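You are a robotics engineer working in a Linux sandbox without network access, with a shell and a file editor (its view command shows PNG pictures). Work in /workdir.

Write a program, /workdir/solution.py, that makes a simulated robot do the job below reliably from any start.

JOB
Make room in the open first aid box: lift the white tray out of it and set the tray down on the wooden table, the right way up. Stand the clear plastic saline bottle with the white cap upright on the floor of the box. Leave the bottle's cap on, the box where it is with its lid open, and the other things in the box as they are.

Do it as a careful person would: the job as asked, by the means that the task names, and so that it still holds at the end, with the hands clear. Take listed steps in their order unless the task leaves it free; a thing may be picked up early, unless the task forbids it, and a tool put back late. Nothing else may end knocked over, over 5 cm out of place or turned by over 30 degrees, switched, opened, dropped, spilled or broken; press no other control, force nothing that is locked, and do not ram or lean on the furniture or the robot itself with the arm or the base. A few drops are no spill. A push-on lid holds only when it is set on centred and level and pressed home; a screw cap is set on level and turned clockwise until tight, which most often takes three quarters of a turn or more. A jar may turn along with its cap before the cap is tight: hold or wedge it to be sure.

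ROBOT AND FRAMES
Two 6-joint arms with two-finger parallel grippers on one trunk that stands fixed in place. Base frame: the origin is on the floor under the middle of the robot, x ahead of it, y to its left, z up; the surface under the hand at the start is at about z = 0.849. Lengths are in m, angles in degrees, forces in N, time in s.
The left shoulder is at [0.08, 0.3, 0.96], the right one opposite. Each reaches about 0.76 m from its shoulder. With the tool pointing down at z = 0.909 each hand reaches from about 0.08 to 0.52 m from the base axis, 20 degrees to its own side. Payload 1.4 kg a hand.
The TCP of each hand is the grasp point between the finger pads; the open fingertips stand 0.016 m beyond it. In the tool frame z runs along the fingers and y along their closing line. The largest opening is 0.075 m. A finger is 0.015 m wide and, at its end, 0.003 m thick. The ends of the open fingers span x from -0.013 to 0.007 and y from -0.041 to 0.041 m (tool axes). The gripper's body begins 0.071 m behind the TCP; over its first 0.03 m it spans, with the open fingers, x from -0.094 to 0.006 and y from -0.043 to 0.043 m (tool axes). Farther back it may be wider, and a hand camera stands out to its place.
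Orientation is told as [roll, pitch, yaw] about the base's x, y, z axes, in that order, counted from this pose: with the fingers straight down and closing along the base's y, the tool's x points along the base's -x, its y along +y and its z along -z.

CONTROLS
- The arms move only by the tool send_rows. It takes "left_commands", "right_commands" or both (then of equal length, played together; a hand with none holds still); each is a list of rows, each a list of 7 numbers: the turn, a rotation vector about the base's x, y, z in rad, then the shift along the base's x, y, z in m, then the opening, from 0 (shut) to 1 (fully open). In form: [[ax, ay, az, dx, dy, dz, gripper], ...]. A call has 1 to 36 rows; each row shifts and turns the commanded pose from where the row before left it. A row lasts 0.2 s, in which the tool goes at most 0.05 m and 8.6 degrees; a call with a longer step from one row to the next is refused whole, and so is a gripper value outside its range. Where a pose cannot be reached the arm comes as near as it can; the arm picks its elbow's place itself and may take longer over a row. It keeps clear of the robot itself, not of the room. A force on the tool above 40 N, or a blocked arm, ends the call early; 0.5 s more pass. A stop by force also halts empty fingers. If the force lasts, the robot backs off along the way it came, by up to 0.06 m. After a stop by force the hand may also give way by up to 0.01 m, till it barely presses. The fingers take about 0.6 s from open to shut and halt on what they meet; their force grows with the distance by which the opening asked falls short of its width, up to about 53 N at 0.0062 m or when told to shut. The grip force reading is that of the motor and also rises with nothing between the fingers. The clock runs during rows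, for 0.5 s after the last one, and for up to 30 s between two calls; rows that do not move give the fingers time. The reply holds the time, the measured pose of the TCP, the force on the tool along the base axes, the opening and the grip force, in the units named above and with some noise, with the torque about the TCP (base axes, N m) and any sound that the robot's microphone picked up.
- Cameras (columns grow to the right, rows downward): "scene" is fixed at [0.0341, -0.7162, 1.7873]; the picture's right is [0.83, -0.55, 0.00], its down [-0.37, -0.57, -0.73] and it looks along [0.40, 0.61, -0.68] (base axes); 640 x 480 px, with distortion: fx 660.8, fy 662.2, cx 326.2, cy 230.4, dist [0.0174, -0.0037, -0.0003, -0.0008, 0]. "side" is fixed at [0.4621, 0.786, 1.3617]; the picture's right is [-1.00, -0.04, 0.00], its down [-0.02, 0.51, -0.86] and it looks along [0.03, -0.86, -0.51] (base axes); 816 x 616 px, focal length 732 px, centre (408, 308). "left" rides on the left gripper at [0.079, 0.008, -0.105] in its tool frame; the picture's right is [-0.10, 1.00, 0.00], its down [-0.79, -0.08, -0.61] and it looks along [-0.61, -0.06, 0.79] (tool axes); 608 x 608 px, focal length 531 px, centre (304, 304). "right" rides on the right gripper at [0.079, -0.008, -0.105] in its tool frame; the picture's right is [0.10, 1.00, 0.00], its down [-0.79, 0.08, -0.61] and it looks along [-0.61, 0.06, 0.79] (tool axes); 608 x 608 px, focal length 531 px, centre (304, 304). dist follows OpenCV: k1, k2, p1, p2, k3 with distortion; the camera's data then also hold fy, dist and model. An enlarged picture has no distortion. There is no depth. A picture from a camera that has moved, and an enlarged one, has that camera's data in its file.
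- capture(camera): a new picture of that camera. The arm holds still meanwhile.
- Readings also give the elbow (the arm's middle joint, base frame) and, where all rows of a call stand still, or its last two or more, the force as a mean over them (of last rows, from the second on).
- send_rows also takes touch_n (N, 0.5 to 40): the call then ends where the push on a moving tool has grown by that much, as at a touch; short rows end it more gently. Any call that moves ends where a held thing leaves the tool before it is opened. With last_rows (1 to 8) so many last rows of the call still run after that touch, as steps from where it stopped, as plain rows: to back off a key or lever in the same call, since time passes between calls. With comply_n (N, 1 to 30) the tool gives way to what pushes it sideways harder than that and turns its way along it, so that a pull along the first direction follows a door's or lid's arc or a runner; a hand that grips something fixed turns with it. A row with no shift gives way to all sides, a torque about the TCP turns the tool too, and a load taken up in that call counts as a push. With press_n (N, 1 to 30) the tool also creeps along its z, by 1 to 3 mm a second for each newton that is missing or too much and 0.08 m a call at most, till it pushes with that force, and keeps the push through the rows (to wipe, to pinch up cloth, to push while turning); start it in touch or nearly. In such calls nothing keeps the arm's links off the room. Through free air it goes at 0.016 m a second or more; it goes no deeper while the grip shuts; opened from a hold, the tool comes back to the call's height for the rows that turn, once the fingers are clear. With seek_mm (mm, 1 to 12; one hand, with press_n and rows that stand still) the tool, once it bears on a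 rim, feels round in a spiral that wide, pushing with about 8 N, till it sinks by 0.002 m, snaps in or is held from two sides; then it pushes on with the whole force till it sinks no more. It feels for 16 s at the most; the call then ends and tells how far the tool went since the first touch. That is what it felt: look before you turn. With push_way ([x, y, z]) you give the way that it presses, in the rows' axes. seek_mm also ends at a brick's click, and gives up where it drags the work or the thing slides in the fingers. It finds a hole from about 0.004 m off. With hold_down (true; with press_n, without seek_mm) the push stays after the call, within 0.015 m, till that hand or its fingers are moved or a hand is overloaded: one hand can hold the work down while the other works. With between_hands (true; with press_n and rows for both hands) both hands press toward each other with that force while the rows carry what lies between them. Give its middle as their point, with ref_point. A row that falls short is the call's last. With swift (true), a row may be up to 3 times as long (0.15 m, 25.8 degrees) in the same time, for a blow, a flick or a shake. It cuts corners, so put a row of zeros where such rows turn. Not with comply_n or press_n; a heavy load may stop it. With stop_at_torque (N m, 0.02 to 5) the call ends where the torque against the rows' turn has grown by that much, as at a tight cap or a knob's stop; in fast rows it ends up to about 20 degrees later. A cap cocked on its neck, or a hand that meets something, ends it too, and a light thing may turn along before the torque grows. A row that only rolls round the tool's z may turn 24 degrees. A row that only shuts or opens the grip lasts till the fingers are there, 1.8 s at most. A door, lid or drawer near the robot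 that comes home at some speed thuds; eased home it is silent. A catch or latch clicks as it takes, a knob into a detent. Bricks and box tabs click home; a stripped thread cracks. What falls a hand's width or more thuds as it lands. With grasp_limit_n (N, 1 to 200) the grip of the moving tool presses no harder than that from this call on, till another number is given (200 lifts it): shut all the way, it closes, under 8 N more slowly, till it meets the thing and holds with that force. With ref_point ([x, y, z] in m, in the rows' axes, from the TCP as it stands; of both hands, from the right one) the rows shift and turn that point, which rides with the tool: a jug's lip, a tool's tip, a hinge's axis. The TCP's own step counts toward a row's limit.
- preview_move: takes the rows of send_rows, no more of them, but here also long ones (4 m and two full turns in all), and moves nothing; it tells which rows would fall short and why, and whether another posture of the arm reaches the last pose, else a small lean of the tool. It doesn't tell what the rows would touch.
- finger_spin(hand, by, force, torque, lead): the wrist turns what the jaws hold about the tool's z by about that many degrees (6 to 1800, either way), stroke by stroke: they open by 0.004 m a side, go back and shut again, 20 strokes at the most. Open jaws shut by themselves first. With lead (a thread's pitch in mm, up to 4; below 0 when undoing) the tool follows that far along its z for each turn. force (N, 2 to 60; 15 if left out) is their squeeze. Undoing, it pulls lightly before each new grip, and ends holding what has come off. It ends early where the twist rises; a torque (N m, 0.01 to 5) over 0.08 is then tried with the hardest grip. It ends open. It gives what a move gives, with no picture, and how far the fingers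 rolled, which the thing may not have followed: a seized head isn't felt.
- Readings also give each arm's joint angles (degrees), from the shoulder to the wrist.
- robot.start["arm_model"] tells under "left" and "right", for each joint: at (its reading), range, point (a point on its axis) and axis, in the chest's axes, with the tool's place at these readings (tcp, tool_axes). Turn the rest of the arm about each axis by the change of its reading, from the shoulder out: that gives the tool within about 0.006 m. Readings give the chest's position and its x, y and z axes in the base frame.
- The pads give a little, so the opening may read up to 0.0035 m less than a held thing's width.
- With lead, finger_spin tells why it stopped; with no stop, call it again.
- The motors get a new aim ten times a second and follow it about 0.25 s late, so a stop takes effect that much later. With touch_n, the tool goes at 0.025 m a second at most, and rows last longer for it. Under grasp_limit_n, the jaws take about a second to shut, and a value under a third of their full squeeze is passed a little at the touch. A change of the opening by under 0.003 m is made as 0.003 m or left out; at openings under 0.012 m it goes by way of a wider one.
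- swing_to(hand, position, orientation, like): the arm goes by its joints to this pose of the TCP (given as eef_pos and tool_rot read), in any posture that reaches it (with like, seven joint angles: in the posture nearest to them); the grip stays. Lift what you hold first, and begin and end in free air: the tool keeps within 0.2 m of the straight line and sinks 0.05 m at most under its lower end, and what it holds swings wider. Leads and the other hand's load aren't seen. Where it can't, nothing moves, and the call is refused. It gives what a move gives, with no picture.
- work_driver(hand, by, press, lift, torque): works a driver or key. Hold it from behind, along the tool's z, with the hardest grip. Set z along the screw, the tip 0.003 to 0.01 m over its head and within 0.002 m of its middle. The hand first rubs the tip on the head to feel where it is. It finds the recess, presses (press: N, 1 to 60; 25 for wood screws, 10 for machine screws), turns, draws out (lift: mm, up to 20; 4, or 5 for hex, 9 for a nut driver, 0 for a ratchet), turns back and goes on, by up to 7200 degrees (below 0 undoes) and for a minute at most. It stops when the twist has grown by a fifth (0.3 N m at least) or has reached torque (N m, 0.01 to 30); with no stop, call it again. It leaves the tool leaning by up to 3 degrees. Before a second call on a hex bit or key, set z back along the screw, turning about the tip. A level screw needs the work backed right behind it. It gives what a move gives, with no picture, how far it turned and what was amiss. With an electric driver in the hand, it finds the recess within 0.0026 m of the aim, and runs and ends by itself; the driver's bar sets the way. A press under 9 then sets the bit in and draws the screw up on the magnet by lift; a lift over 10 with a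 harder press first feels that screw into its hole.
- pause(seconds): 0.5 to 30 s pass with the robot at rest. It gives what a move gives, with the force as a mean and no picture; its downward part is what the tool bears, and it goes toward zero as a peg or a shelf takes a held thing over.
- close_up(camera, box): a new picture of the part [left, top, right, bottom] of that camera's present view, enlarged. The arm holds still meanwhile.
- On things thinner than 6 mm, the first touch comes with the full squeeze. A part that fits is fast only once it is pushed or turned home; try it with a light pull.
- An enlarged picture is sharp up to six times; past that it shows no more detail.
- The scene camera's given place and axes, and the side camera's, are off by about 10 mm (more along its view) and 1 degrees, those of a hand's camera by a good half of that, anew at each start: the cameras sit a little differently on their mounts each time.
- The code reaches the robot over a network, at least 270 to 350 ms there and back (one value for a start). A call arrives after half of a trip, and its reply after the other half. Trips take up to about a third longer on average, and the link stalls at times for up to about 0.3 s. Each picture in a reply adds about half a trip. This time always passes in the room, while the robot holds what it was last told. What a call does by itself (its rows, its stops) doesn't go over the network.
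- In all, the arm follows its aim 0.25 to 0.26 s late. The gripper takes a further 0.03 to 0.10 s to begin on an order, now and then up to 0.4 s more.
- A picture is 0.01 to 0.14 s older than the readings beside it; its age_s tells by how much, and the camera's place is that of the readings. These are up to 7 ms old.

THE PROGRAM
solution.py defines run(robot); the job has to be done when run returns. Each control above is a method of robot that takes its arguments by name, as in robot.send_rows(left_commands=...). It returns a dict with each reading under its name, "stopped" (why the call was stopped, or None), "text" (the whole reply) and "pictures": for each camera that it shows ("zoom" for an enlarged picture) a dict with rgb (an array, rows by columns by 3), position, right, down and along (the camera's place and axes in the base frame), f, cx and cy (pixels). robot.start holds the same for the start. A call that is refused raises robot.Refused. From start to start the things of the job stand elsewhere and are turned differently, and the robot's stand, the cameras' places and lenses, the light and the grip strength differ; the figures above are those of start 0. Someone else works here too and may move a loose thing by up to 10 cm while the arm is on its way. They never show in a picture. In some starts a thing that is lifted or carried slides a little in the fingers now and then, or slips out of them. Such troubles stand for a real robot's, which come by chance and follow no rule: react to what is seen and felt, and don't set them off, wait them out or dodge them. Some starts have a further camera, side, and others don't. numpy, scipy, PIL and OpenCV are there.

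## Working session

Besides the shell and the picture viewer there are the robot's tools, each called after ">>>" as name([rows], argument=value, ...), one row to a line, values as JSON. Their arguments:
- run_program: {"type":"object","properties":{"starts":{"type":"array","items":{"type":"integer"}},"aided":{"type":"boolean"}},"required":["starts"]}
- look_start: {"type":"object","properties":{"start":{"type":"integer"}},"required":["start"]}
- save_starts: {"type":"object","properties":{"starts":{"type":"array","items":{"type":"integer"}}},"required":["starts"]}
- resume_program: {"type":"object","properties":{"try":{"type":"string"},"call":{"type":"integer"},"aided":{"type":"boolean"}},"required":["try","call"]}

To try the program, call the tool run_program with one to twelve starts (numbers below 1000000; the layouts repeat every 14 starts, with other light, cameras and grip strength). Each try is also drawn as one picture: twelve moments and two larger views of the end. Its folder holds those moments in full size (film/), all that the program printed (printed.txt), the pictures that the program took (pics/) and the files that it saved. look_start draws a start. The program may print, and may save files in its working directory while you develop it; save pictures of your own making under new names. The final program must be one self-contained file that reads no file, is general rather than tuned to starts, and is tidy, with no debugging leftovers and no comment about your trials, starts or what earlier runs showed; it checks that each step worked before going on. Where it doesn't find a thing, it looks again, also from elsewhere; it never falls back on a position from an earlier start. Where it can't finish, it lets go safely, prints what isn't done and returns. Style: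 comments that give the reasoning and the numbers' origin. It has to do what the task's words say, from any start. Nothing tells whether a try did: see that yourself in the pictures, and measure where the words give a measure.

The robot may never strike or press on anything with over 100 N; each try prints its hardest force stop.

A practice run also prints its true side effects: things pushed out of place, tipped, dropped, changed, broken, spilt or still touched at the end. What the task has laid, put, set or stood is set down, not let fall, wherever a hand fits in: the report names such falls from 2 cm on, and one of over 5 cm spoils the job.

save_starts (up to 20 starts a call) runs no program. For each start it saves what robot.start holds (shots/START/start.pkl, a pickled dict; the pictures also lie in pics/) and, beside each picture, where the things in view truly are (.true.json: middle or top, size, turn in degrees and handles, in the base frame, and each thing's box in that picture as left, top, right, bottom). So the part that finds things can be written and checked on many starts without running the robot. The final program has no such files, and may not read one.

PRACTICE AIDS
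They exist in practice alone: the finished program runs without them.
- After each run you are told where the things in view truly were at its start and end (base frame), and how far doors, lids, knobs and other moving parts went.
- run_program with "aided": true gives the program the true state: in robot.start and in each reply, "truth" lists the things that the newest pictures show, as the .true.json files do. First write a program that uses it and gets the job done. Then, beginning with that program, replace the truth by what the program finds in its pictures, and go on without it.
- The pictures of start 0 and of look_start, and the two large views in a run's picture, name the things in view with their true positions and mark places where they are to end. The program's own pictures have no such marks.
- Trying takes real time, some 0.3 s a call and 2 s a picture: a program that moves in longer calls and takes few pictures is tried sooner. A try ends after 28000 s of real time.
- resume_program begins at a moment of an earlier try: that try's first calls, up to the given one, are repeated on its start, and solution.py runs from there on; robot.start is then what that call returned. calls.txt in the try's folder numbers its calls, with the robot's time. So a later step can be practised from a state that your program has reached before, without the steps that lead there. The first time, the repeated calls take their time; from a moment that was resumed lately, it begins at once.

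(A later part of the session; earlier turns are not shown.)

>>> run_program(starts=[55,56,57,58,59,60,61,62,63,64,65,66], aided=true)

```text
start 55: the program ran to its end; ended at 354 s after 154 calls; force stops 0; side effects: none; picture: runs/017_start55/film.png
truly, at the start (base frame, m): white tray middle [0.574, 0.209, 0.959], turned -95.0 degrees; wooden table top [0.672, -0.258, 0.852], turned -95.0 degrees; clear saline bottle middle [0.359, -0.054, 0.921], turned -29.0 degrees; first aid box top [0.568, 0.145, 0.855], turned -95.0 degrees; green balm jar middle [0.536, 0.163, 0.88], turned -75.0 degrees; balm jar lid middle [0.536, 0.163, 0.902], turned -75.0 degrees; white tape cover middle [0.589, -0.231, 0.866], turned -75.0 degrees; tape spool middle [0.589, -0.231, 0.865], turned -75.0 degrees; first aid box middle [0.571, 0.145, 0.915], turned -95.0 degrees; dark green carton middle [0.598, 0.164, 0.886], turned -94.0 degrees; gauze packet middle [0.654, -0.355, 0.857]; light blue carton middle [0.59, 0.12, 0.888], turned -94.0 degrees; clear saline bottle cap middle [0.359, -0.054, 0.985], turned -29.0 degrees; bandage roll middle [0.68, -0.265, 0.864]; short bandage roll middle [0.728, -0.237, 0.865]; white tape cover middle [0.727, -0.195, 0.866], turned -145.0 degrees
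truly, at the end (base frame, m): white tray middle [0.549, -0.104, 0.867], turned -150.0 degrees; wooden table top [0.672, -0.258, 0.852], turned -95.0 degrees; clear saline bottle middle [0.571, 0.215, 0.924], turned 11.0 degrees; first aid box top [0.568, 0.145, 0.855], turned -95.0 degrees; clear saline bottle cap middle [0.571, 0.215, 0.988], turned 11.0 degrees; balm jar lid middle [0.536, 0.163, 0.902], turned -75.0 degrees; green balm jar middle [0.536, 0.163, 0.88], turned -75.0 degrees; first aid box middle [0.571, 0.145, 0.915], turned -95.0 degrees; white tape cover middle [0.589, -0.231, 0.866], turned -75.0 degrees; tape spool middle [0.589, -0.231, 0.865], turned -75.0 degrees; dark green carton middle [0.598, 0.164, 0.886], turned -94.0 degrees; light blue carton middle [0.59, 0.12, 0.888], turned -94.0 degrees
truly, parts that move: first aid box lid turns from 0 (shut) to 115 (open) degrees: 115 at the start, 115 to 115 on the way, 115 at the end; red carrying handle turns from 0 (shut) to 90 (open) degrees: 0 at the start, 0 to 0.1 on the way, 0.1 at the end; red latch turns from 0 (shut) to 80 (open) degrees: -20 at the start, -20 to -20 on the way, -20 at the end
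touch 0.006 7.3 [1.9 1.3 1.8] 0.6
touch 0.006 5.1 [ 3.6 -3.9 -1.4] 1.1
Done: the tray is on the table and the bottle stands in the box.
calls 155 real 495s cpu 63s

start 56: the program ran to its end; ended at 302 s after 145 calls; force stops 0; side effects: none; picture: runs/017_start56/film.png
truly, at the start (base frame, m): white tray middle [0.567, 0.308, 0.949], turned -87.0 degrees; wooden table top [0.73, -0.15, 0.841], turned -87.0 degrees; clear saline bottle middle [0.564, -0.026, 0.91], turned -137.0 degrees; first aid box top [0.57, 0.243, 0.844], turned -87.0 degrees; balm jar lid middle [0.536, 0.256, 0.891], turned -67.0 degrees; green balm jar middle [0.536, 0.256, 0.869], turned -67.0 degrees; first aid box middle [0.573, 0.243, 0.904], turned -87.0 degrees; dark green carton middle [0.597, 0.266, 0.875], turned -86.0 degrees; white tape cover middle [0.644, -0.135, 0.855], turned -67.0 degrees; tape spool middle [0.644, -0.135, 0.855], turned -67.0 degrees; light blue carton middle [0.595, 0.222, 0.877], turned -86.0 degrees; clear saline bottle cap middle [0.564, -0.026, 0.974], turned -137.0 degrees; gauze packet middle [0.727, -0.249, 0.846]; bandage roll middle [0.739, -0.156, 0.854]; short bandage roll middle [0.783, -0.121, 0.854]; white tape cover middle [0.776, -0.08, 0.855], turned -137.0 degrees
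truly, at the end (base frame, m): white tray middle [0.492, -0.121, 0.857], turned -139.0 degrees; wooden table top [0.73, -0.15, 0.841], turned -87.0 degrees; clear saline bottle middle [0.57, 0.315, 0.913], turned -101.0 degrees; first aid box top [0.57, 0.243, 0.844], turned -87.0 degrees; clear saline bottle cap middle [0.57, 0.315, 0.977], turned -101.0 degrees; balm jar lid middle [0.536, 0.256, 0.891], turned -67.0 degrees; green balm jar middle [0.536, 0.256, 0.869], turned -67.0 degrees; first aid box middle [0.573, 0.243, 0.904], turned -87.0 degrees; dark green carton middle [0.597, 0.266, 0.875], turned -86.0 degrees; light blue carton middle [0.596, 0.222, 0.877], turned -86.0 degrees
truly, parts that move: first aid box lid turns from 0 (shut) to 115 (open) degrees: 115 at the start, 115 to 115 on the way, 115 at the end; red carrying handle turns from 0 (shut) to 90 (open) degrees: 0 at the start, 0 to 0.2 on the way, 0.2 at the end; red latch turns from 0 (shut) to 80 (open) degrees: -20 at the start, -20 to -20 on the way, -20 at the end
touch 0.006 7.7 [1.6 0.3 2.5] 0.3
touch 0.006 3.7 [ 5.3 -3.9 -2.2] 1.0
touch 0.01 8.2 [ 8.9 -5.8 -1.7] 1.8
Done: the tray is on the table and the bottle stands in the box.
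calls 146 real 466s cpu 61s

start 57: the program ran to its end; ended at 313 s after 145 calls; force stops 0; side effects: none; picture: runs/017_start57/film.png
truly, at the start (base frame, m): white tray middle [0.546, 0.069, 0.955], turned -93.0 degrees; wooden table top [0.674, -0.227, 0.847], turned -93.0 degrees; clear saline bottle middle [0.353, -0.207, 0.916], turned -159.0 degrees; first aid box top [0.543, 0.004, 0.85], turned -93.0 degrees; clear saline bottle cap middle [0.353, -0.207, 0.98], turned -159.0 degrees; white tape cover middle [0.59, -0.204, 0.861], turned -73.0 degrees; tape spool middle [0.59, -0.204, 0.861], turned -73.0 degrees; gauze packet middle [0.662, -0.325, 0.852]; bandage roll middle [0.683, -0.233, 0.859]; balm jar lid middle [0.51, 0.02, 0.897], turned -73.0 degrees; green balm jar middle [0.51, 0.02, 0.875], turned -73.0 degrees; light blue carton middle [0.567, -0.02, 0.883], turned -92.0 degrees; dark green carton middle [0.572, 0.024, 0.881], turned -92.0 degrees; first aid box middle [0.547, 0.004, 0.91], turned -93.0 degrees; short bandage roll middle [0.73, -0.202, 0.86]; white tape cover middle [0.727, -0.161, 0.861], turned -143.0 degrees
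truly, at the end (base frame, m): white tray middle [0.545, 0.288, 0.863], turned -90.0 degrees; wooden table top [0.674, -0.227, 0.847], turned -93.0 degrees; clear saline bottle middle [0.54, 0.077, 0.919], turned -124.0 degrees; first aid box top [0.543, 0.004, 0.85], turned -93.0 degrees; clear saline bottle cap middle [0.54, 0.077, 0.983], turned -124.0 degrees; white tape cover middle [0.59, -0.204, 0.861], turned -73.0 degrees; tape spool middle [0.59, -0.204, 0.861], turned -73.0 degrees; balm jar lid middle [0.51, 0.02, 0.897], turned -73.0 degrees; green balm jar middle [0.51, 0.02, 0.875], turned -73.0 degrees
truly, parts that move: red latch turns from 0 (shut) to 80 (open) degrees: -20 at the start, -20 to -20 on the way, -20 at the end; first aid box lid turns from 0 (shut) to 115 (open) degrees: 115 at the start, 115 to 115 on the way, 115 at the end; red carrying handle turns from 0 (shut) to 90 (open) degrees: 0 at the start, 0 to 0.1 on the way, 0.1 at the end
touch 0.006 9.0 [ 4.3 -0.6  3.2] 1.0
touch 0.006 4.6 [ 0.3  0.4 -1.4] 0.2
Done: the tray is on the table and the bottle stands in the box.
calls 146 real 469s cpu 58s

start 58: the program ran to its end; ended at 302 s after 144 calls; force stops 0; side effects: none; picture: runs/017_start58/film.png
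truly, at the start (base frame, m): white tray middle [0.482, 0.227, 0.966], turned -89.0 degrees; wooden table top [0.728, -0.092, 0.858], turned -89.0 degrees; clear saline bottle middle [0.408, -0.022, 0.927], turned 164.0 degrees; green balm jar middle [0.449, 0.176, 0.886], turned -69.0 degrees; balm jar lid middle [0.449, 0.176, 0.908], turned -69.0 degrees; first aid box middle [0.486, 0.162, 0.921], turned -89.0 degrees; dark green carton middle [0.511, 0.184, 0.892], turned -88.0 degrees; light blue carton middle [0.508, 0.14, 0.894], turned -88.0 degrees; clear saline bottle cap middle [0.408, -0.022, 0.991], turned 164.0 degrees; white tape cover middle [0.643, -0.074, 0.872], turned -69.0 degrees; tape spool middle [0.643, -0.074, 0.872], turned -69.0 degrees; gauze packet middle [0.722, -0.19, 0.863]; red carrying handle middle [0.64, 0.165, 1.023], turned to 0.0 degrees (shut 0.0, open 90.0); bandage roll middle [0.737, -0.098, 0.87]; first aid box lid middle [0.639, 0.165, 1.051], turned to 115.0 degrees (shut 0.0, open 115.0); red latch middle [0.645, 0.165, 1.14], turned to -20.0 degrees (shut 0.0, open 80.0)
truly, at the end (base frame, m): white tray middle [0.606, 0.412, 0.874], turned -120.0 degrees; wooden table top [0.728, -0.092, 0.858], turned -89.0 degrees; clear saline bottle middle [0.475, 0.234, 0.93], turned -163.0 degrees; first aid box top [0.484, 0.163, 0.861], turned -89.0 degrees; clear saline bottle cap middle [0.475, 0.234, 0.994], turned -163.0 degrees; balm jar lid middle [0.45, 0.176, 0.908], turned -69.0 degrees; green balm jar middle [0.45, 0.176, 0.886], turned -69.0 degrees; first aid box middle [0.487, 0.163, 0.921], turned -89.0 degrees; dark green carton middle [0.511, 0.185, 0.892], turned -88.0 degrees; light blue carton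 middle [0.509, 0.14, 0.894], turned -88.0 degrees; first aid box lid middle [0.639, 0.165, 1.051], turned to 115.0 degrees (shut 0.0, open 115.0); red latch middle [0.645, 0.165, 1.14], turned to -20.0 degrees (shut 0.0, open 80.0); red carrying handle middle [0.64, 0.165, 1.023], turned to 0.1 degrees (shut 0.0, open 90.0)
truly, parts that move: red carrying handle turns from 0 (shut) to 90 (open) degrees: 0 at the start, 0 to 0.1 on the way, 0.1 at the end; first aid box lid turns from 0 (shut) to 115 (open) degrees: 115 at the start, 115 to 115 on the way, 115 at the end; red latch turns from 0 (shut) to 80 (open) degrees: -20 at the start, -20 to -20 on the way, -20 at the end
touch 0.006 8.7 [3.6 2.7 3.9] 1.2
touch 0.006 4.7 [ 1.4 -2.6 -1. ] 1.0
Done: the tray is on the table and the bottle stands in the box.
calls 145 real 478s cpu 65s

start 59: the program ran to its end; ended at 311 s after 140 calls; force stops 0; side effects: none; picture: runs/017_start59/film.png
truly, at the start (base frame, m): white tray middle [0.552, 0.187, 0.959], turned -95.0 degrees; wooden table top [0.653, -0.254, 0.851], turned -95.0 degrees; clear saline bottle middle [0.489, -0.222, 0.92], turned -78.0 degrees; clear saline bottle cap middle [0.489, -0.222, 0.984], turned -78.0 degrees; green balm jar middle [0.514, 0.14, 0.879], turned -75.0 degrees; balm jar lid middle [0.514, 0.14, 0.901], turned -75.0 degrees; white tape cover middle [0.57, -0.227, 0.865], turned -75.0 degrees; tape spool middle [0.57, -0.227, 0.865], turned -75.0 degrees; first aid box middle [0.55, 0.122, 0.914], turned -95.0 degrees; dark green carton middle [0.576, 0.142, 0.885], turned -94.0 degrees; light blue carton middle [0.569, 0.098, 0.887], turned -94.0 degrees; gauze packet middle [0.636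, -0.351, 0.856]; bandage roll middle [0.662, -0.261, 0.863]; short bandage roll middle [0.71, -0.233, 0.864]; white tape cover middle [0.709, -0.191, 0.865], turned -145.0 degrees; tape spool middle [0.709, -0.191, 0.865], turned -145.0 degrees
truly, at the end (base frame, m): white tray middle [0.434, -0.085, 0.867], turned -120.0 degrees; wooden table top [0.653, -0.254, 0.851], turned -95.0 degrees; clear saline bottle middle [0.548, 0.197, 0.923], turned -39.0 degrees; clear saline bottle cap middle [0.548, 0.197, 0.987], turned -39.0 degrees; balm jar lid middle [0.514, 0.14, 0.901], turned -75.0 degrees; green balm jar middle [0.514, 0.14, 0.879], turned -75.0 degrees; white tape cover middle [0.57, -0.227, 0.865], turned -75.0 degrees; tape spool middle [0.57, -0.227, 0.865], turned -75.0 degrees; first aid box middle [0.55, 0.122, 0.914], turned -95.0 degrees; dark green carton middle [0.576, 0.142, 0.885], turned -94.0 degrees; light blue carton middle [0.569, 0.098, 0.887], turned -94.0 degrees
truly, parts that move: first aid box lid turns from 0 (shut) to 115 (open) degrees: 115 at the start, 115 to 115 on the way, 115 at the end; red carrying handle turns from 0 (shut) to 90 (open) degrees: 0 at the start, 0 to 0.1 on the way, 0.1 at the end; red latch turns from 0 (shut) to 80 (open) degrees: -20 at the start, -20 to -20 on the way, -20 at the end
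touch 0.006 7.0 [0.5 1.  1.5] 0.2
touch 0.006 4.8 [ 2.2 -2.6 -0.7] 1.1
Done: the tray is on the table and the bottle stands in the box.
calls 141 real 455s cpu 59s

start 60: the program ran to its end; ended at 316 s after 154 calls; force stops 0; side effects: none; picture: runs/017_start60/film.png
truly, at the start (base frame, m): white tray middle [0.544, 0.188, 0.955], turned -83.0 degrees; wooden table top [0.736, -0.245, 0.847], turned -83.0 degrees; clear saline bottle middle [0.508, -0.185, 0.916], turned -155.0 degrees; clear saline bottle cap middle [0.508, -0.185, 0.98], turned -155.0 degrees; white tape cover middle [0.649, -0.236, 0.861], turned -63.0 degrees; tape spool middle [0.649, -0.236, 0.861], turned -63.0 degrees; balm jar lid middle [0.516, 0.135, 0.897], turned -63.0 degrees; green balm jar middle [0.516, 0.135, 0.875], turned -63.0 degrees; first aid box middle [0.554, 0.124, 0.91], turned -83.0 degrees; dark green carton middle [0.577, 0.149, 0.881], turned -82.0 degrees; light blue carton middle [0.578, 0.104, 0.883], turned -82.0 degrees; gauze packet middle [0.739, -0.344, 0.852]; bandage roll middle [0.746, -0.25, 0.86]; short bandage roll middle [0.787, -0.212, 0.86]; white tape cover middle [0.777, -0.172, 0.861], turned -133.0 degrees; tape spool middle [0.777, -0.172, 0.861], turned -133.0 degrees
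truly, at the end (base frame, m): white tray middle [0.515, -0.438, 0.863], turned -70.0 degrees; wooden table top [0.736, -0.245, 0.847], turned -83.0 degrees; clear saline bottle middle [0.542, 0.194, 0.919], turned -119.0 degrees; clear saline bottle cap middle [0.542, 0.194, 0.983], turned -119.0 degrees; balm jar lid middle [0.517, 0.135, 0.897], turned -64.0 degrees; green balm jar middle [0.517, 0.135, 0.875], turned -64.0 degrees; first aid box middle [0.555, 0.125, 0.91], turned -84.0 degrees; dark green carton middle [0.577, 0.149, 0.881], turned -83.0 degrees; light blue carton middle [0.579, 0.105, 0.883], turned -83.0 degrees
truly, parts that move: first aid box lid turns from 0 (shut) to 115 (open) degrees: 115 at the start, 115 to 115 on the way, 115 at the end; red carrying handle turns from 0 (shut) to 90 (open) degrees: 0 at the start, 0 to 0.1 on the way, 0.1 at the end; red latch turns from 0 (shut) to 80 (open) degrees: -20 at the start, -20 to -20 on the way, -20 at the end
touch 0.006 8.0 [ 5.2 -0.7  0.7] 1.7
touch 0.006 4.0 [ 2.  -1.5 -1.3] 0.7
Done: the tray is on the table and the bottle stands in the box.
calls 155 real 490s cpu 65s

start 61: the program ran to its end; ended at 828 s after 239 calls; force stops 0; side effects: saline bottle tipped; saline bottle was dropped, not set down; picture: runs/017_start61/film.png
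truly, at the start (base frame, m): white tray middle [0.466, 0.105, 0.952], turned -93.0 degrees; wooden table top [0.712, -0.233, 0.845], turned -93.0 degrees; clear saline bottle middle [0.424, -0.17, 0.914], turned 157.0 degrees; first aid box top [0.462, 0.041, 0.848], turned -93.0 degrees; clear saline bottle cap middle [0.424, -0.17, 0.977], turned 157.0 degrees; balm jar lid middle [0.429, 0.057, 0.895], turned -73.0 degrees; green balm jar middle [0.429, 0.057, 0.873], turned -73.0 degrees; white tape cover middle [0.628, -0.209, 0.858], turned -73.0 degrees; tape spool middle [0.628, -0.209, 0.858], turned -73.0 degrees; dark green carton middle [0.491, 0.06, 0.879], turned -92.0 degrees; first aid box middle [0.465, 0.04, 0.907], turned -93.0 degrees; light blue carton middle [0.485, 0.017, 0.881], turned -92.0 degrees; gauze packet middle [0.698, -0.33, 0.85]; bandage roll middle [0.721, -0.239, 0.857]; red carrying handle middle [0.618, 0.032, 1.009], turned to 0.0 degrees (shut 0.0, open 90.0); first aid box lid middle [0.617, 0.032, 1.037], turned to 115.0 degrees (shut 0.0, open 115.0)
truly, at the end (base frame, m): white tray middle [0.524, 0.277, 0.86], turned 170.0 degrees; wooden table top [0.712, -0.233, 0.845], turned -93.0 degrees; first aid box top [0.462, 0.041, 0.848], turned -93.0 degrees; balm jar lid middle [0.429, 0.057, 0.895], turned -73.0 degrees; green balm jar middle [0.429, 0.057, 0.873], turned -73.0 degrees; first aid box middle [0.465, 0.04, 0.907], turned -93.0 degrees; dark green carton middle [0.491, 0.06, 0.879], turned -92.0 degrees; light blue carton middle [0.485, 0.017, 0.881], turned -92.0 degrees; white tape cover middle [0.628, -0.209, 0.858], turned -73.0 degrees; tape spool middle [0.628, -0.209, 0.858], turned -73.0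 degrees; first aid box lid middle [0.617, 0.032, 1.037], turned to 115.0 degrees (shut 0.0, open 115.0)
truly, parts that move: red carrying handle turns from 0 (shut) to 90 (open) degrees: 0 at the start, 0 to 0.1 on the way, 0.1 at the end; first aid box lid turns from 0 (shut) to 115 (open) degrees: 115 at the start, 115 to 115 on the way, 115 at the end; red latch turns from 0 (shut) to 80 (open) degrees: -20 at the start, -20 to -20 on the way, -20 at the end
touch 0.006 8.3 [-0.9  2.2  3. ] 0.7
Trouble: stopped in row 9 (left hand): the held thing left the tool; the commanded pose is now the measured one.
Trouble: the bottle is nowhere to be seen.
Trouble: the bottle is nowhere to be seen.
Trouble: the bottle is nowhere to be seen.
Trouble: the bottle is nowhere to be seen.
Not done: the bottle has not been seen standing in the box.
calls 240 real 1150s cpu 300s

start 62: the program ran to its end; ended at 306 s after 149 calls; force stops 0; side effects: none; picture: runs/017_start62/film.png
truly, at the start (base frame, m): white tray middle [0.608, 0.163, 0.957], turned -90.0 degrees; clear saline bottle middle [0.462, -0.062, 0.919], turned -35.0 degrees; green balm jar middle [0.575, 0.112, 0.878], turned -70.0 degrees; balm jar lid middle [0.575, 0.112, 0.9], turned -70.0 degrees; clear saline bottle cap middle [0.462, -0.062, 0.982], turned -35.0 degrees; white tape cover middle [0.615, -0.142, 0.863], turned -70.0 degrees; tape spool middle [0.615, -0.142, 0.863], turned -70.0 degrees; first aid box middle [0.611, 0.098, 0.912], turned -90.0 degrees; dark green carton middle [0.636, 0.119, 0.884], turned -89.0 degrees; gauze packet middle [0.692, -0.259, 0.855]; light blue carton middle [0.633, 0.075, 0.886], turned -89.0 degrees; bandage roll middle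 [0.709, -0.167, 0.862]; short bandage roll middle [0.755, -0.134, 0.862]; white tape cover middle [0.75, -0.093, 0.863], turned -140.0 degrees; tape spool middle [0.75, -0.093, 0.863], turned -140.0 degrees; bandage roll middle [0.823, -0.286, 0.862]
truly, at the end (base frame, m): white tray middle [0.551, 0.343, 0.865], turned -110.0 degrees; wooden table top [0.7, -0.161, 0.85], turned -90.0 degrees; clear saline bottle middle [0.605, 0.17, 0.922], turned -6.0 degrees; clear saline bottle cap middle [0.605, 0.17, 0.985], turned -6.0 degrees; balm jar lid middle [0.575, 0.112, 0.9], turned -70.0 degrees; green balm jar middle [0.575, 0.112, 0.878], turned -70.0 degrees; first aid box middle [0.611, 0.098, 0.912], turned -90.0 degrees; dark green carton middle [0.636, 0.119, 0.884], turned -89.0 degrees; light blue carton middle [0.633, 0.075, 0.886], turned -89.0 degrees; red carrying handle middle [0.765, 0.098, 1.014], turned to 0.1 degrees (shut 0.0, open 90.0); first aid box lid middle [0.764, 0.098, 1.042], turned to 115.0 degrees (shut 0.0, open 115.0); red latch middle [0.77, 0.098, 1.131], turned to -20.0 degrees (shut 0.0, open 80.0)
truly, parts that move: first aid box lid turns from 0 (shut) to 115 (open) degrees: 115 at the start, 115 to 115 on the way, 115 at the end; red carrying handle turns from 0 (shut) to 90 (open) degrees: 0 at the start, 0 to 0.1 on the way, 0.1 at the end; red latch turns from 0 (shut) to 80 (open) degrees: -20 at the start, -20 to -20 on the way, -20 at the end
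touch 0.006 6.7 [5.4 1.3 0.7] 0.4
touch 0.006 5.1 [ 3.7 -2.8 -0.9] 1.0
Done: the tray is on the table and the bottle stands in the box.
calls 150 real 468s cpu 61s

start 63: the program ran to its end; ended at 602 s after 265 calls; force stops 0; side effects: none; picture: runs/017_start63/film.png
truly, at the start (base frame, m): white tray middle [0.533, 0.134, 0.955], turned -96.0 degrees; wooden table top [0.636, -0.234, 0.848], turned -96.0 degrees; clear saline bottle middle [0.395, -0.231, 0.916], turned -64.0 degrees; white tape cover middle [0.554, -0.206, 0.861], turned -76.0 degrees; tape spool middle [0.554, -0.206, 0.861], turned -76.0 degrees; gauze packet middle [0.618, -0.331, 0.852]; bandage roll middle [0.645, -0.241, 0.86]; clear saline bottle cap middle [0.395, -0.231, 0.98], turned -64.0 degrees; short bandage roll middle [0.693, -0.213, 0.86]; white tape cover middle [0.693, -0.172, 0.861], turned -146.0 degrees; tape spool middle [0.693, -0.172, 0.861], turned -146.0 degrees; balm jar lid middle [0.495, 0.088, 0.897], turned -76.0 degrees; green balm jar middle [0.495, 0.088, 0.875], turned -76.0 degrees; bandage roll middle [0.746, -0.372, 0.86]; dark green carton middle [0.557, 0.088, 0.881], turned -95.0 degrees; first aid box middle [0.53, 0.069, 0.91], turned -96.0 degrees
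truly, at the end (base frame, m): white tray middle [0.474, 0.295, 0.863], turned -90.0 degrees; wooden table top [0.636, -0.234, 0.848], turned -96.0 degrees; clear saline bottle middle [0.531, 0.14, 0.919], turned 97.0 degrees; clear saline bottle cap middle [0.531, 0.14, 0.983], turned 97.0 degrees; balm jar lid middle [0.495, 0.087, 0.897], turned -76.0 degrees; white tape cover middle [0.557, -0.204, 0.861], turned -79.0 degrees; tape spool middle [0.557, -0.204, 0.861], turned -79.0 degrees; green balm jar middle [0.495, 0.087, 0.875], turned -76.0 degrees; first aid box middle [0.53, 0.069, 0.91], turned -96.0 degrees; dark green carton middle [0.557, 0.088, 0.881], turned -95.0 degrees; gauze packet middle [0.618, -0.331, 0.852]; light blue carton middle [0.549, 0.045, 0.883], turned -95.0 degrees; bandage roll middle [0.645, -0.241, 0.86]
truly, parts that move: first aid box lid turns from 0 (shut) to 115 (open) degrees: 115 at the start, 115 to 115 on the way, 115 at the end; red latch turns from 0 (shut) to 80 (open) degrees: -20 at the start, -20 to -20 on the way, -20 at the end; red carrying handle turns from 0 (shut) to 90 (open) degrees: 0 at the start, 0 to 0.2 on the way, 0.2 at the end
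touch 0.006 4.6 [ 1.5 -0.2 -1.2] 0.5
Trouble: stopped in row 10 (left hand): the held thing left the tool; the commanded pose is now the measured one.
touch 0.006 4.4 [-4.7  0.8 -1.1] 0.1
Trouble: stopped in row 11 (left hand): the held thing left the tool; the commanded pose is now the measured one.
touch 0.006 3.8 [ 5.  -4.9 -2.5] 1.0
touch 0.01 7.2 [ 6.9 -7.  -2.7] 1.6
Done: the tray is on the table and the bottle stands in the box.
calls 266 real 858s cpu 133s

start 64: the program ran to its end; ended at 330 s after 140 calls; force stops 0; side effects: none; picture: runs/017_start64/film.png
truly, at the start (base frame, m): white tray middle [0.54, 0.203, 0.96], turned -95.0 degrees; wooden table top [0.646, -0.188, 0.852], turned -95.0 degrees; clear saline bottle middle [0.441, -0.221, 0.921], turned 86.0 degrees; clear saline bottle cap middle [0.441, -0.221, 0.985], turned 86.0 degrees; green balm jar middle [0.502, 0.156, 0.88], turned -75.0 degrees; balm jar lid middle [0.502, 0.156, 0.902], turned -75.0 degrees; first aid box middle [0.537, 0.138, 0.915], turned -95.0 degrees; white tape cover middle [0.563, -0.162, 0.866], turned -75.0 degrees; tape spool middle [0.563, -0.162, 0.866], turned -75.0 degrees; dark green carton middle [0.564, 0.158, 0.886], turned -94.0 degrees; light blue carton middle [0.556, 0.114, 0.888], turned -94.0 degrees; gauze packet middle [0.629, -0.286, 0.857]; bandage roll middle [0.654, -0.195, 0.865]; short bandage roll middle [0.702, -0.167, 0.865]; white tape cover middle [0.701, -0.126, 0.866], turned -145.0 degrees; tape spool middle [0.701, -0.126, 0.866], turned -145.0 degrees
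truly, at the end (base frame, m): white tray middle [0.42, -0.075, 0.868], turned -100.0 degrees; wooden table top [0.646, -0.188, 0.852], turned -95.0 degrees; clear saline bottle middle [0.536, 0.209, 0.924], turned 129.0 degrees; first aid box top [0.534, 0.139, 0.855], turned -95.0 degrees; clear saline bottle cap middle [0.536, 0.209, 0.988], turned 129.0 degrees; balm jar lid middle [0.502, 0.156, 0.902], turned -75.0 degrees; green balm jar middle [0.502, 0.156, 0.88], turned -75.0 degrees; first aid box middle [0.537, 0.138, 0.915], turned -95.0 degrees; dark green carton middle [0.564, 0.158, 0.886], turned -94.0 degrees; white tape cover middle [0.563, -0.162, 0.866], turned -75.0 degrees; tape spool middle [0.563, -0.162, 0.866], turned -75.0 degrees; light blue carton middle [0.557, 0.114, 0.888], turned -94.0 degrees; gauze packet middle [0.629, -0.286, 0.857]
truly, parts that move: first aid box lid turns from 0 (shut) to 115 (open) degrees: 115 at the start, 115 to 115 on the way, 115 at the end; red carrying handle turns from 0 (shut) to 90 (open) degrees: 0 at the start, 0 to 0.1 on the way, 0.1 at the end; red latch turns from 0 (shut) to 80 (open) degrees: -20 at the start, -20 to -20 on the way, -20 at the end
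touch 0.006 6.8 [1.  1.1 1.6] 0.7
touch 0.006 4.2 [ 3.1 -3.1 -2. ] 0.9
Done: the tray is on the table and the bottle stands in the box.
calls 141 real 463s cpu 59s

start 65: the program ran to its end; ended at 672 s after 282 calls; force stops 0; side effects: none; picture: runs/017_start65/film.png
truly, at the start (base frame, m): white tray middle [0.502, 0.211, 0.965], turned -90.0 degrees; wooden table top [0.643, -0.292, 0.858], turned -90.0 degrees; clear saline bottle middle [0.329, -0.121, 0.927], turned 143.0 degrees; white tape cover middle [0.558, -0.273, 0.871], turned -70.0 degrees; tape spool middle [0.558, -0.273, 0.871], turned -70.0 degrees; green balm jar middle [0.468, 0.161, 0.886], turned -70.0 degrees; balm jar lid middle [0.468, 0.161, 0.908], turned -70.0 degrees; clear saline bottle cap middle [0.329, -0.121, 0.99], turned 143.0 degrees; first aid box middle [0.505, 0.146, 0.92], turned -90.0 degrees; gauze packet middle [0.635, -0.391, 0.863]; bandage roll middle [0.652, -0.298, 0.87]; dark green carton middle [0.53, 0.168, 0.892], turned -89.0 degrees; light blue carton middle [0.526, 0.124, 0.894], turned -89.0 degrees; short bandage roll middle [0.697, -0.266, 0.87]; white tape cover middle [0.692, -0.225, 0.871], turned -140.0 degrees; tape spool middle [0.692, -0.225, 0.871], turned -140.0 degrees
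truly, at the end (base frame, m): white tray middle [0.577, -0.056, 0.873], turned -152.0 degrees; wooden table top [0.643, -0.292, 0.858], turned -90.0 degrees; clear saline bottle middle [0.496, 0.221, 0.93], turned 155.0 degrees; first aid box top [0.502, 0.146, 0.861], turned -90.0 degrees; clear saline bottle cap middle [0.496, 0.221, 0.993], turned 155.0 degrees; balm jar lid middle [0.468, 0.161, 0.908], turned -70.0 degrees; green balm jar middle [0.468, 0.161, 0.886], turned -70.0 degrees; first aid box middle [0.505, 0.146, 0.92], turned -90.0 degrees; dark green carton middle [0.53, 0.168, 0.892], turned -89.0 degrees; light blue carton middle [0.526, 0.124, 0.894], turned -89.0 degrees; white tape cover middle [0.558, -0.273, 0.871], turned -70.0 degrees; tape spool middle [0.558, -0.273, 0.871], turned -70.0 degrees; first aid box lid middle [0.657, 0.146, 1.05], turned to 115.0 degrees (shut 0.0, open 115.0); red carrying handle middle [0.658, 0.146, 1.022], turned to 0.1 degrees (shut 0.0, open 90.0); red latch middle [0.663, 0.146, 1.139], turned to -20.0 degrees (shut 0.0, open 80.0)
truly, parts that move: first aid box lid turns from 0 (shut) to 115 (open) degrees: 115 at the start, 115 to 115 on the way, 115 at the end; red carrying handle turns from 0 (shut) to 90 (open) degrees: 0 at the start, 0 to 0.1 on the way, 0.1 at the end; red latch turns from 0 (shut) to 80 (open) degrees: -20 at the start, -20 to -20 on the way, -20 at the end
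touch 0.006 6.1 [2.3 0.5 0.9] 0.5
Trouble: stopped in row 10 (left hand): the held thing left the tool; the commanded pose is now the measured one.
Trouble: stopped in row 10 (left hand): the held thing left the tool; the commanded pose is now the measured one.
Trouble: stopped in row 13 (right hand): the held thing left the tool; the commanded pose is now the measured one.
touch 0.006 4.6 [ 0.2 -0.3 -1. ] 0.4
touch 0.006 4.5 [ 0.5 -0.6 -1.3] 0.6
Done: the tray is on the table and the bottle stands in the box.
calls 283 real 949s cpu 176s

start 66: the program ran to its end; ended at 333 s after 147 calls; force stops 0; side effects: none; picture: runs/017_start66/film.png
truly, at the start (base frame, m): white tray middle [0.51, 0.208, 0.949], turned -89.0 degrees; wooden table top [0.696, -0.111, 0.841], turned -89.0 degrees; clear saline bottle middle [0.485, -0.191, 0.91], turned 170.0 degrees; clear saline bottle cap middle [0.485, -0.191, 0.974], turned 170.0 degrees; balm jar lid middle [0.478, 0.157, 0.891], turned -69.0 degrees; green balm jar middle [0.478, 0.157, 0.869], turned -69.0 degrees; first aid box middle [0.515, 0.144, 0.904], turned -89.0 degrees; dark green carton middle [0.539, 0.166, 0.875], turned -88.0 degrees; light blue carton middle [0.537, 0.122, 0.877], turned -88.0 degrees; white tape cover middle [0.61, -0.094, 0.855], turned -69.0 degrees; tape spool middle [0.61, -0.094, 0.855], turned -69.0 degrees; gauze packet middle [0.69, -0.21, 0.846]; bandage roll middle [0.705, -0.117, 0.853]; red carrying handle middle [0.668, 0.146, 1.006], turned to 0.0 degrees (shut 0.0, open 90.0); short bandage roll middle [0.75, -0.084, 0.854]; first aid box lid middle [0.667, 0.147, 1.033], turned to 115.0 degrees (shut 0.0, open 115.0)
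truly, at the end (base frame, m): white tray middle [0.469, 0.381, 0.857], turned -170.0 degrees; wooden table top [0.696, -0.111, 0.841], turned -89.0 degrees; clear saline bottle middle [0.506, 0.217, 0.913], turned -151.0 degrees; clear saline bottle cap middle [0.506, 0.217, 0.977], turned -151.0 degrees; balm jar lid middle [0.478, 0.157, 0.891], turned -69.0 degrees; green balm jar middle [0.478, 0.157, 0.869], turned -69.0 degrees; first aid box middle [0.515, 0.144, 0.904], turned -89.0 degrees; dark green carton middle [0.539, 0.166, 0.875], turned -88.0 degrees; light blue carton middle [0.537, 0.122, 0.877], turned -88.0 degrees; red carrying handle middle [0.668, 0.146, 1.006], turned to 0.1 degrees (shut 0.0, open 90.0); first aid box lid middle [0.667, 0.147, 1.033], turned to 115.0 degrees (shut 0.0, open 115.0); red latch middle [0.673, 0.147, 1.123], turned to -20.0 degrees (shut 0.0, open 80.0)
truly, parts that move: red carrying handle turns from 0 (shut) to 90 (open) degrees: 0 at the start, 0 to 0.1 on the way, 0.1 at the end; first aid box lid turns from 0 (shut) to 115 (open) degrees: 115 at the start, 115 to 115 on the way, 115 at the end; red latch turns from 0 (shut) to 80 (open) degrees: -20 at the start, -20 to -20 on the way, -20 at the end
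touch 0.006 6.5 [0.5 0.3 0.6] 0.3
touch 0.006 4.2 [ 2.9 -1.4 -1.8] 0.8
Done: the tray is on the table and the bottle stands in the box.
calls 148 real 470s cpu 54s
```

```bash
cd /workdir; ls; ls runs | tail -20; ls runs/017* | head -60; wc -l dev/src/*.py
```

```text
__pycache__
dev
pics
runs
shots
solution.py
start0
tmp
015_start6
015_start8
016_start0
016_start3
016_start37
016_start4
016_start46
016_start6
017_start55
017_start56
017_start57
017_start58
017_start59
017_start60
017_start61
017_start62
017_start63
017_start64
017_start65
017_start66
runs/017_start55:
c000.pkl
c001.pkl
c002.pkl
c003.pkl
c004.pkl
c005.pkl
c006.pkl
c007.pkl
c008.pkl
c009.pkl
c010.pkl
c011.pkl
c012.pkl
c013.pkl
c014.pkl
c015.pkl
c016.pkl
c017.pkl
c018.pkl
c019.pkl
c020.pkl
c021.pkl
c022.pkl
c023.pkl
c024.pkl
c025.pkl
c026.pkl
c027.pkl
c028.pkl
c029.pkl
c030.pkl
c031.pkl
c032.pkl
c033.pkl
c034.pkl
c035.pkl
c036.pkl
c037.pkl
c038.pkl
c039.pkl
c040.pkl
c041.pkl
c042.pkl
c043.pkl
c044.pkl
c045.pkl
c046.pkl
c047.pkl
c048.pkl
c049.pkl
c050.pkl
c051.pkl
c052.pkl
c053.pkl
c054.pkl
c055.pkl
c056.pkl
c057.pkl
c058.pkl
     1 dev/src/00_doc.py
   109 dev/src/10_geometry.py
   227 dev/src/20_shapes.py
   121 dev/src/30_picture.py
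   101 dev/src/40_arm.py
   390 dev/src/50_world.py
   186 dev/src/60_space.py
   161 dev/src/70_body.py
   225 dev/src/80_eyes.py
   190 dev/src/85_plans.py
   270 dev/src/90_job.py
  1981 total
```

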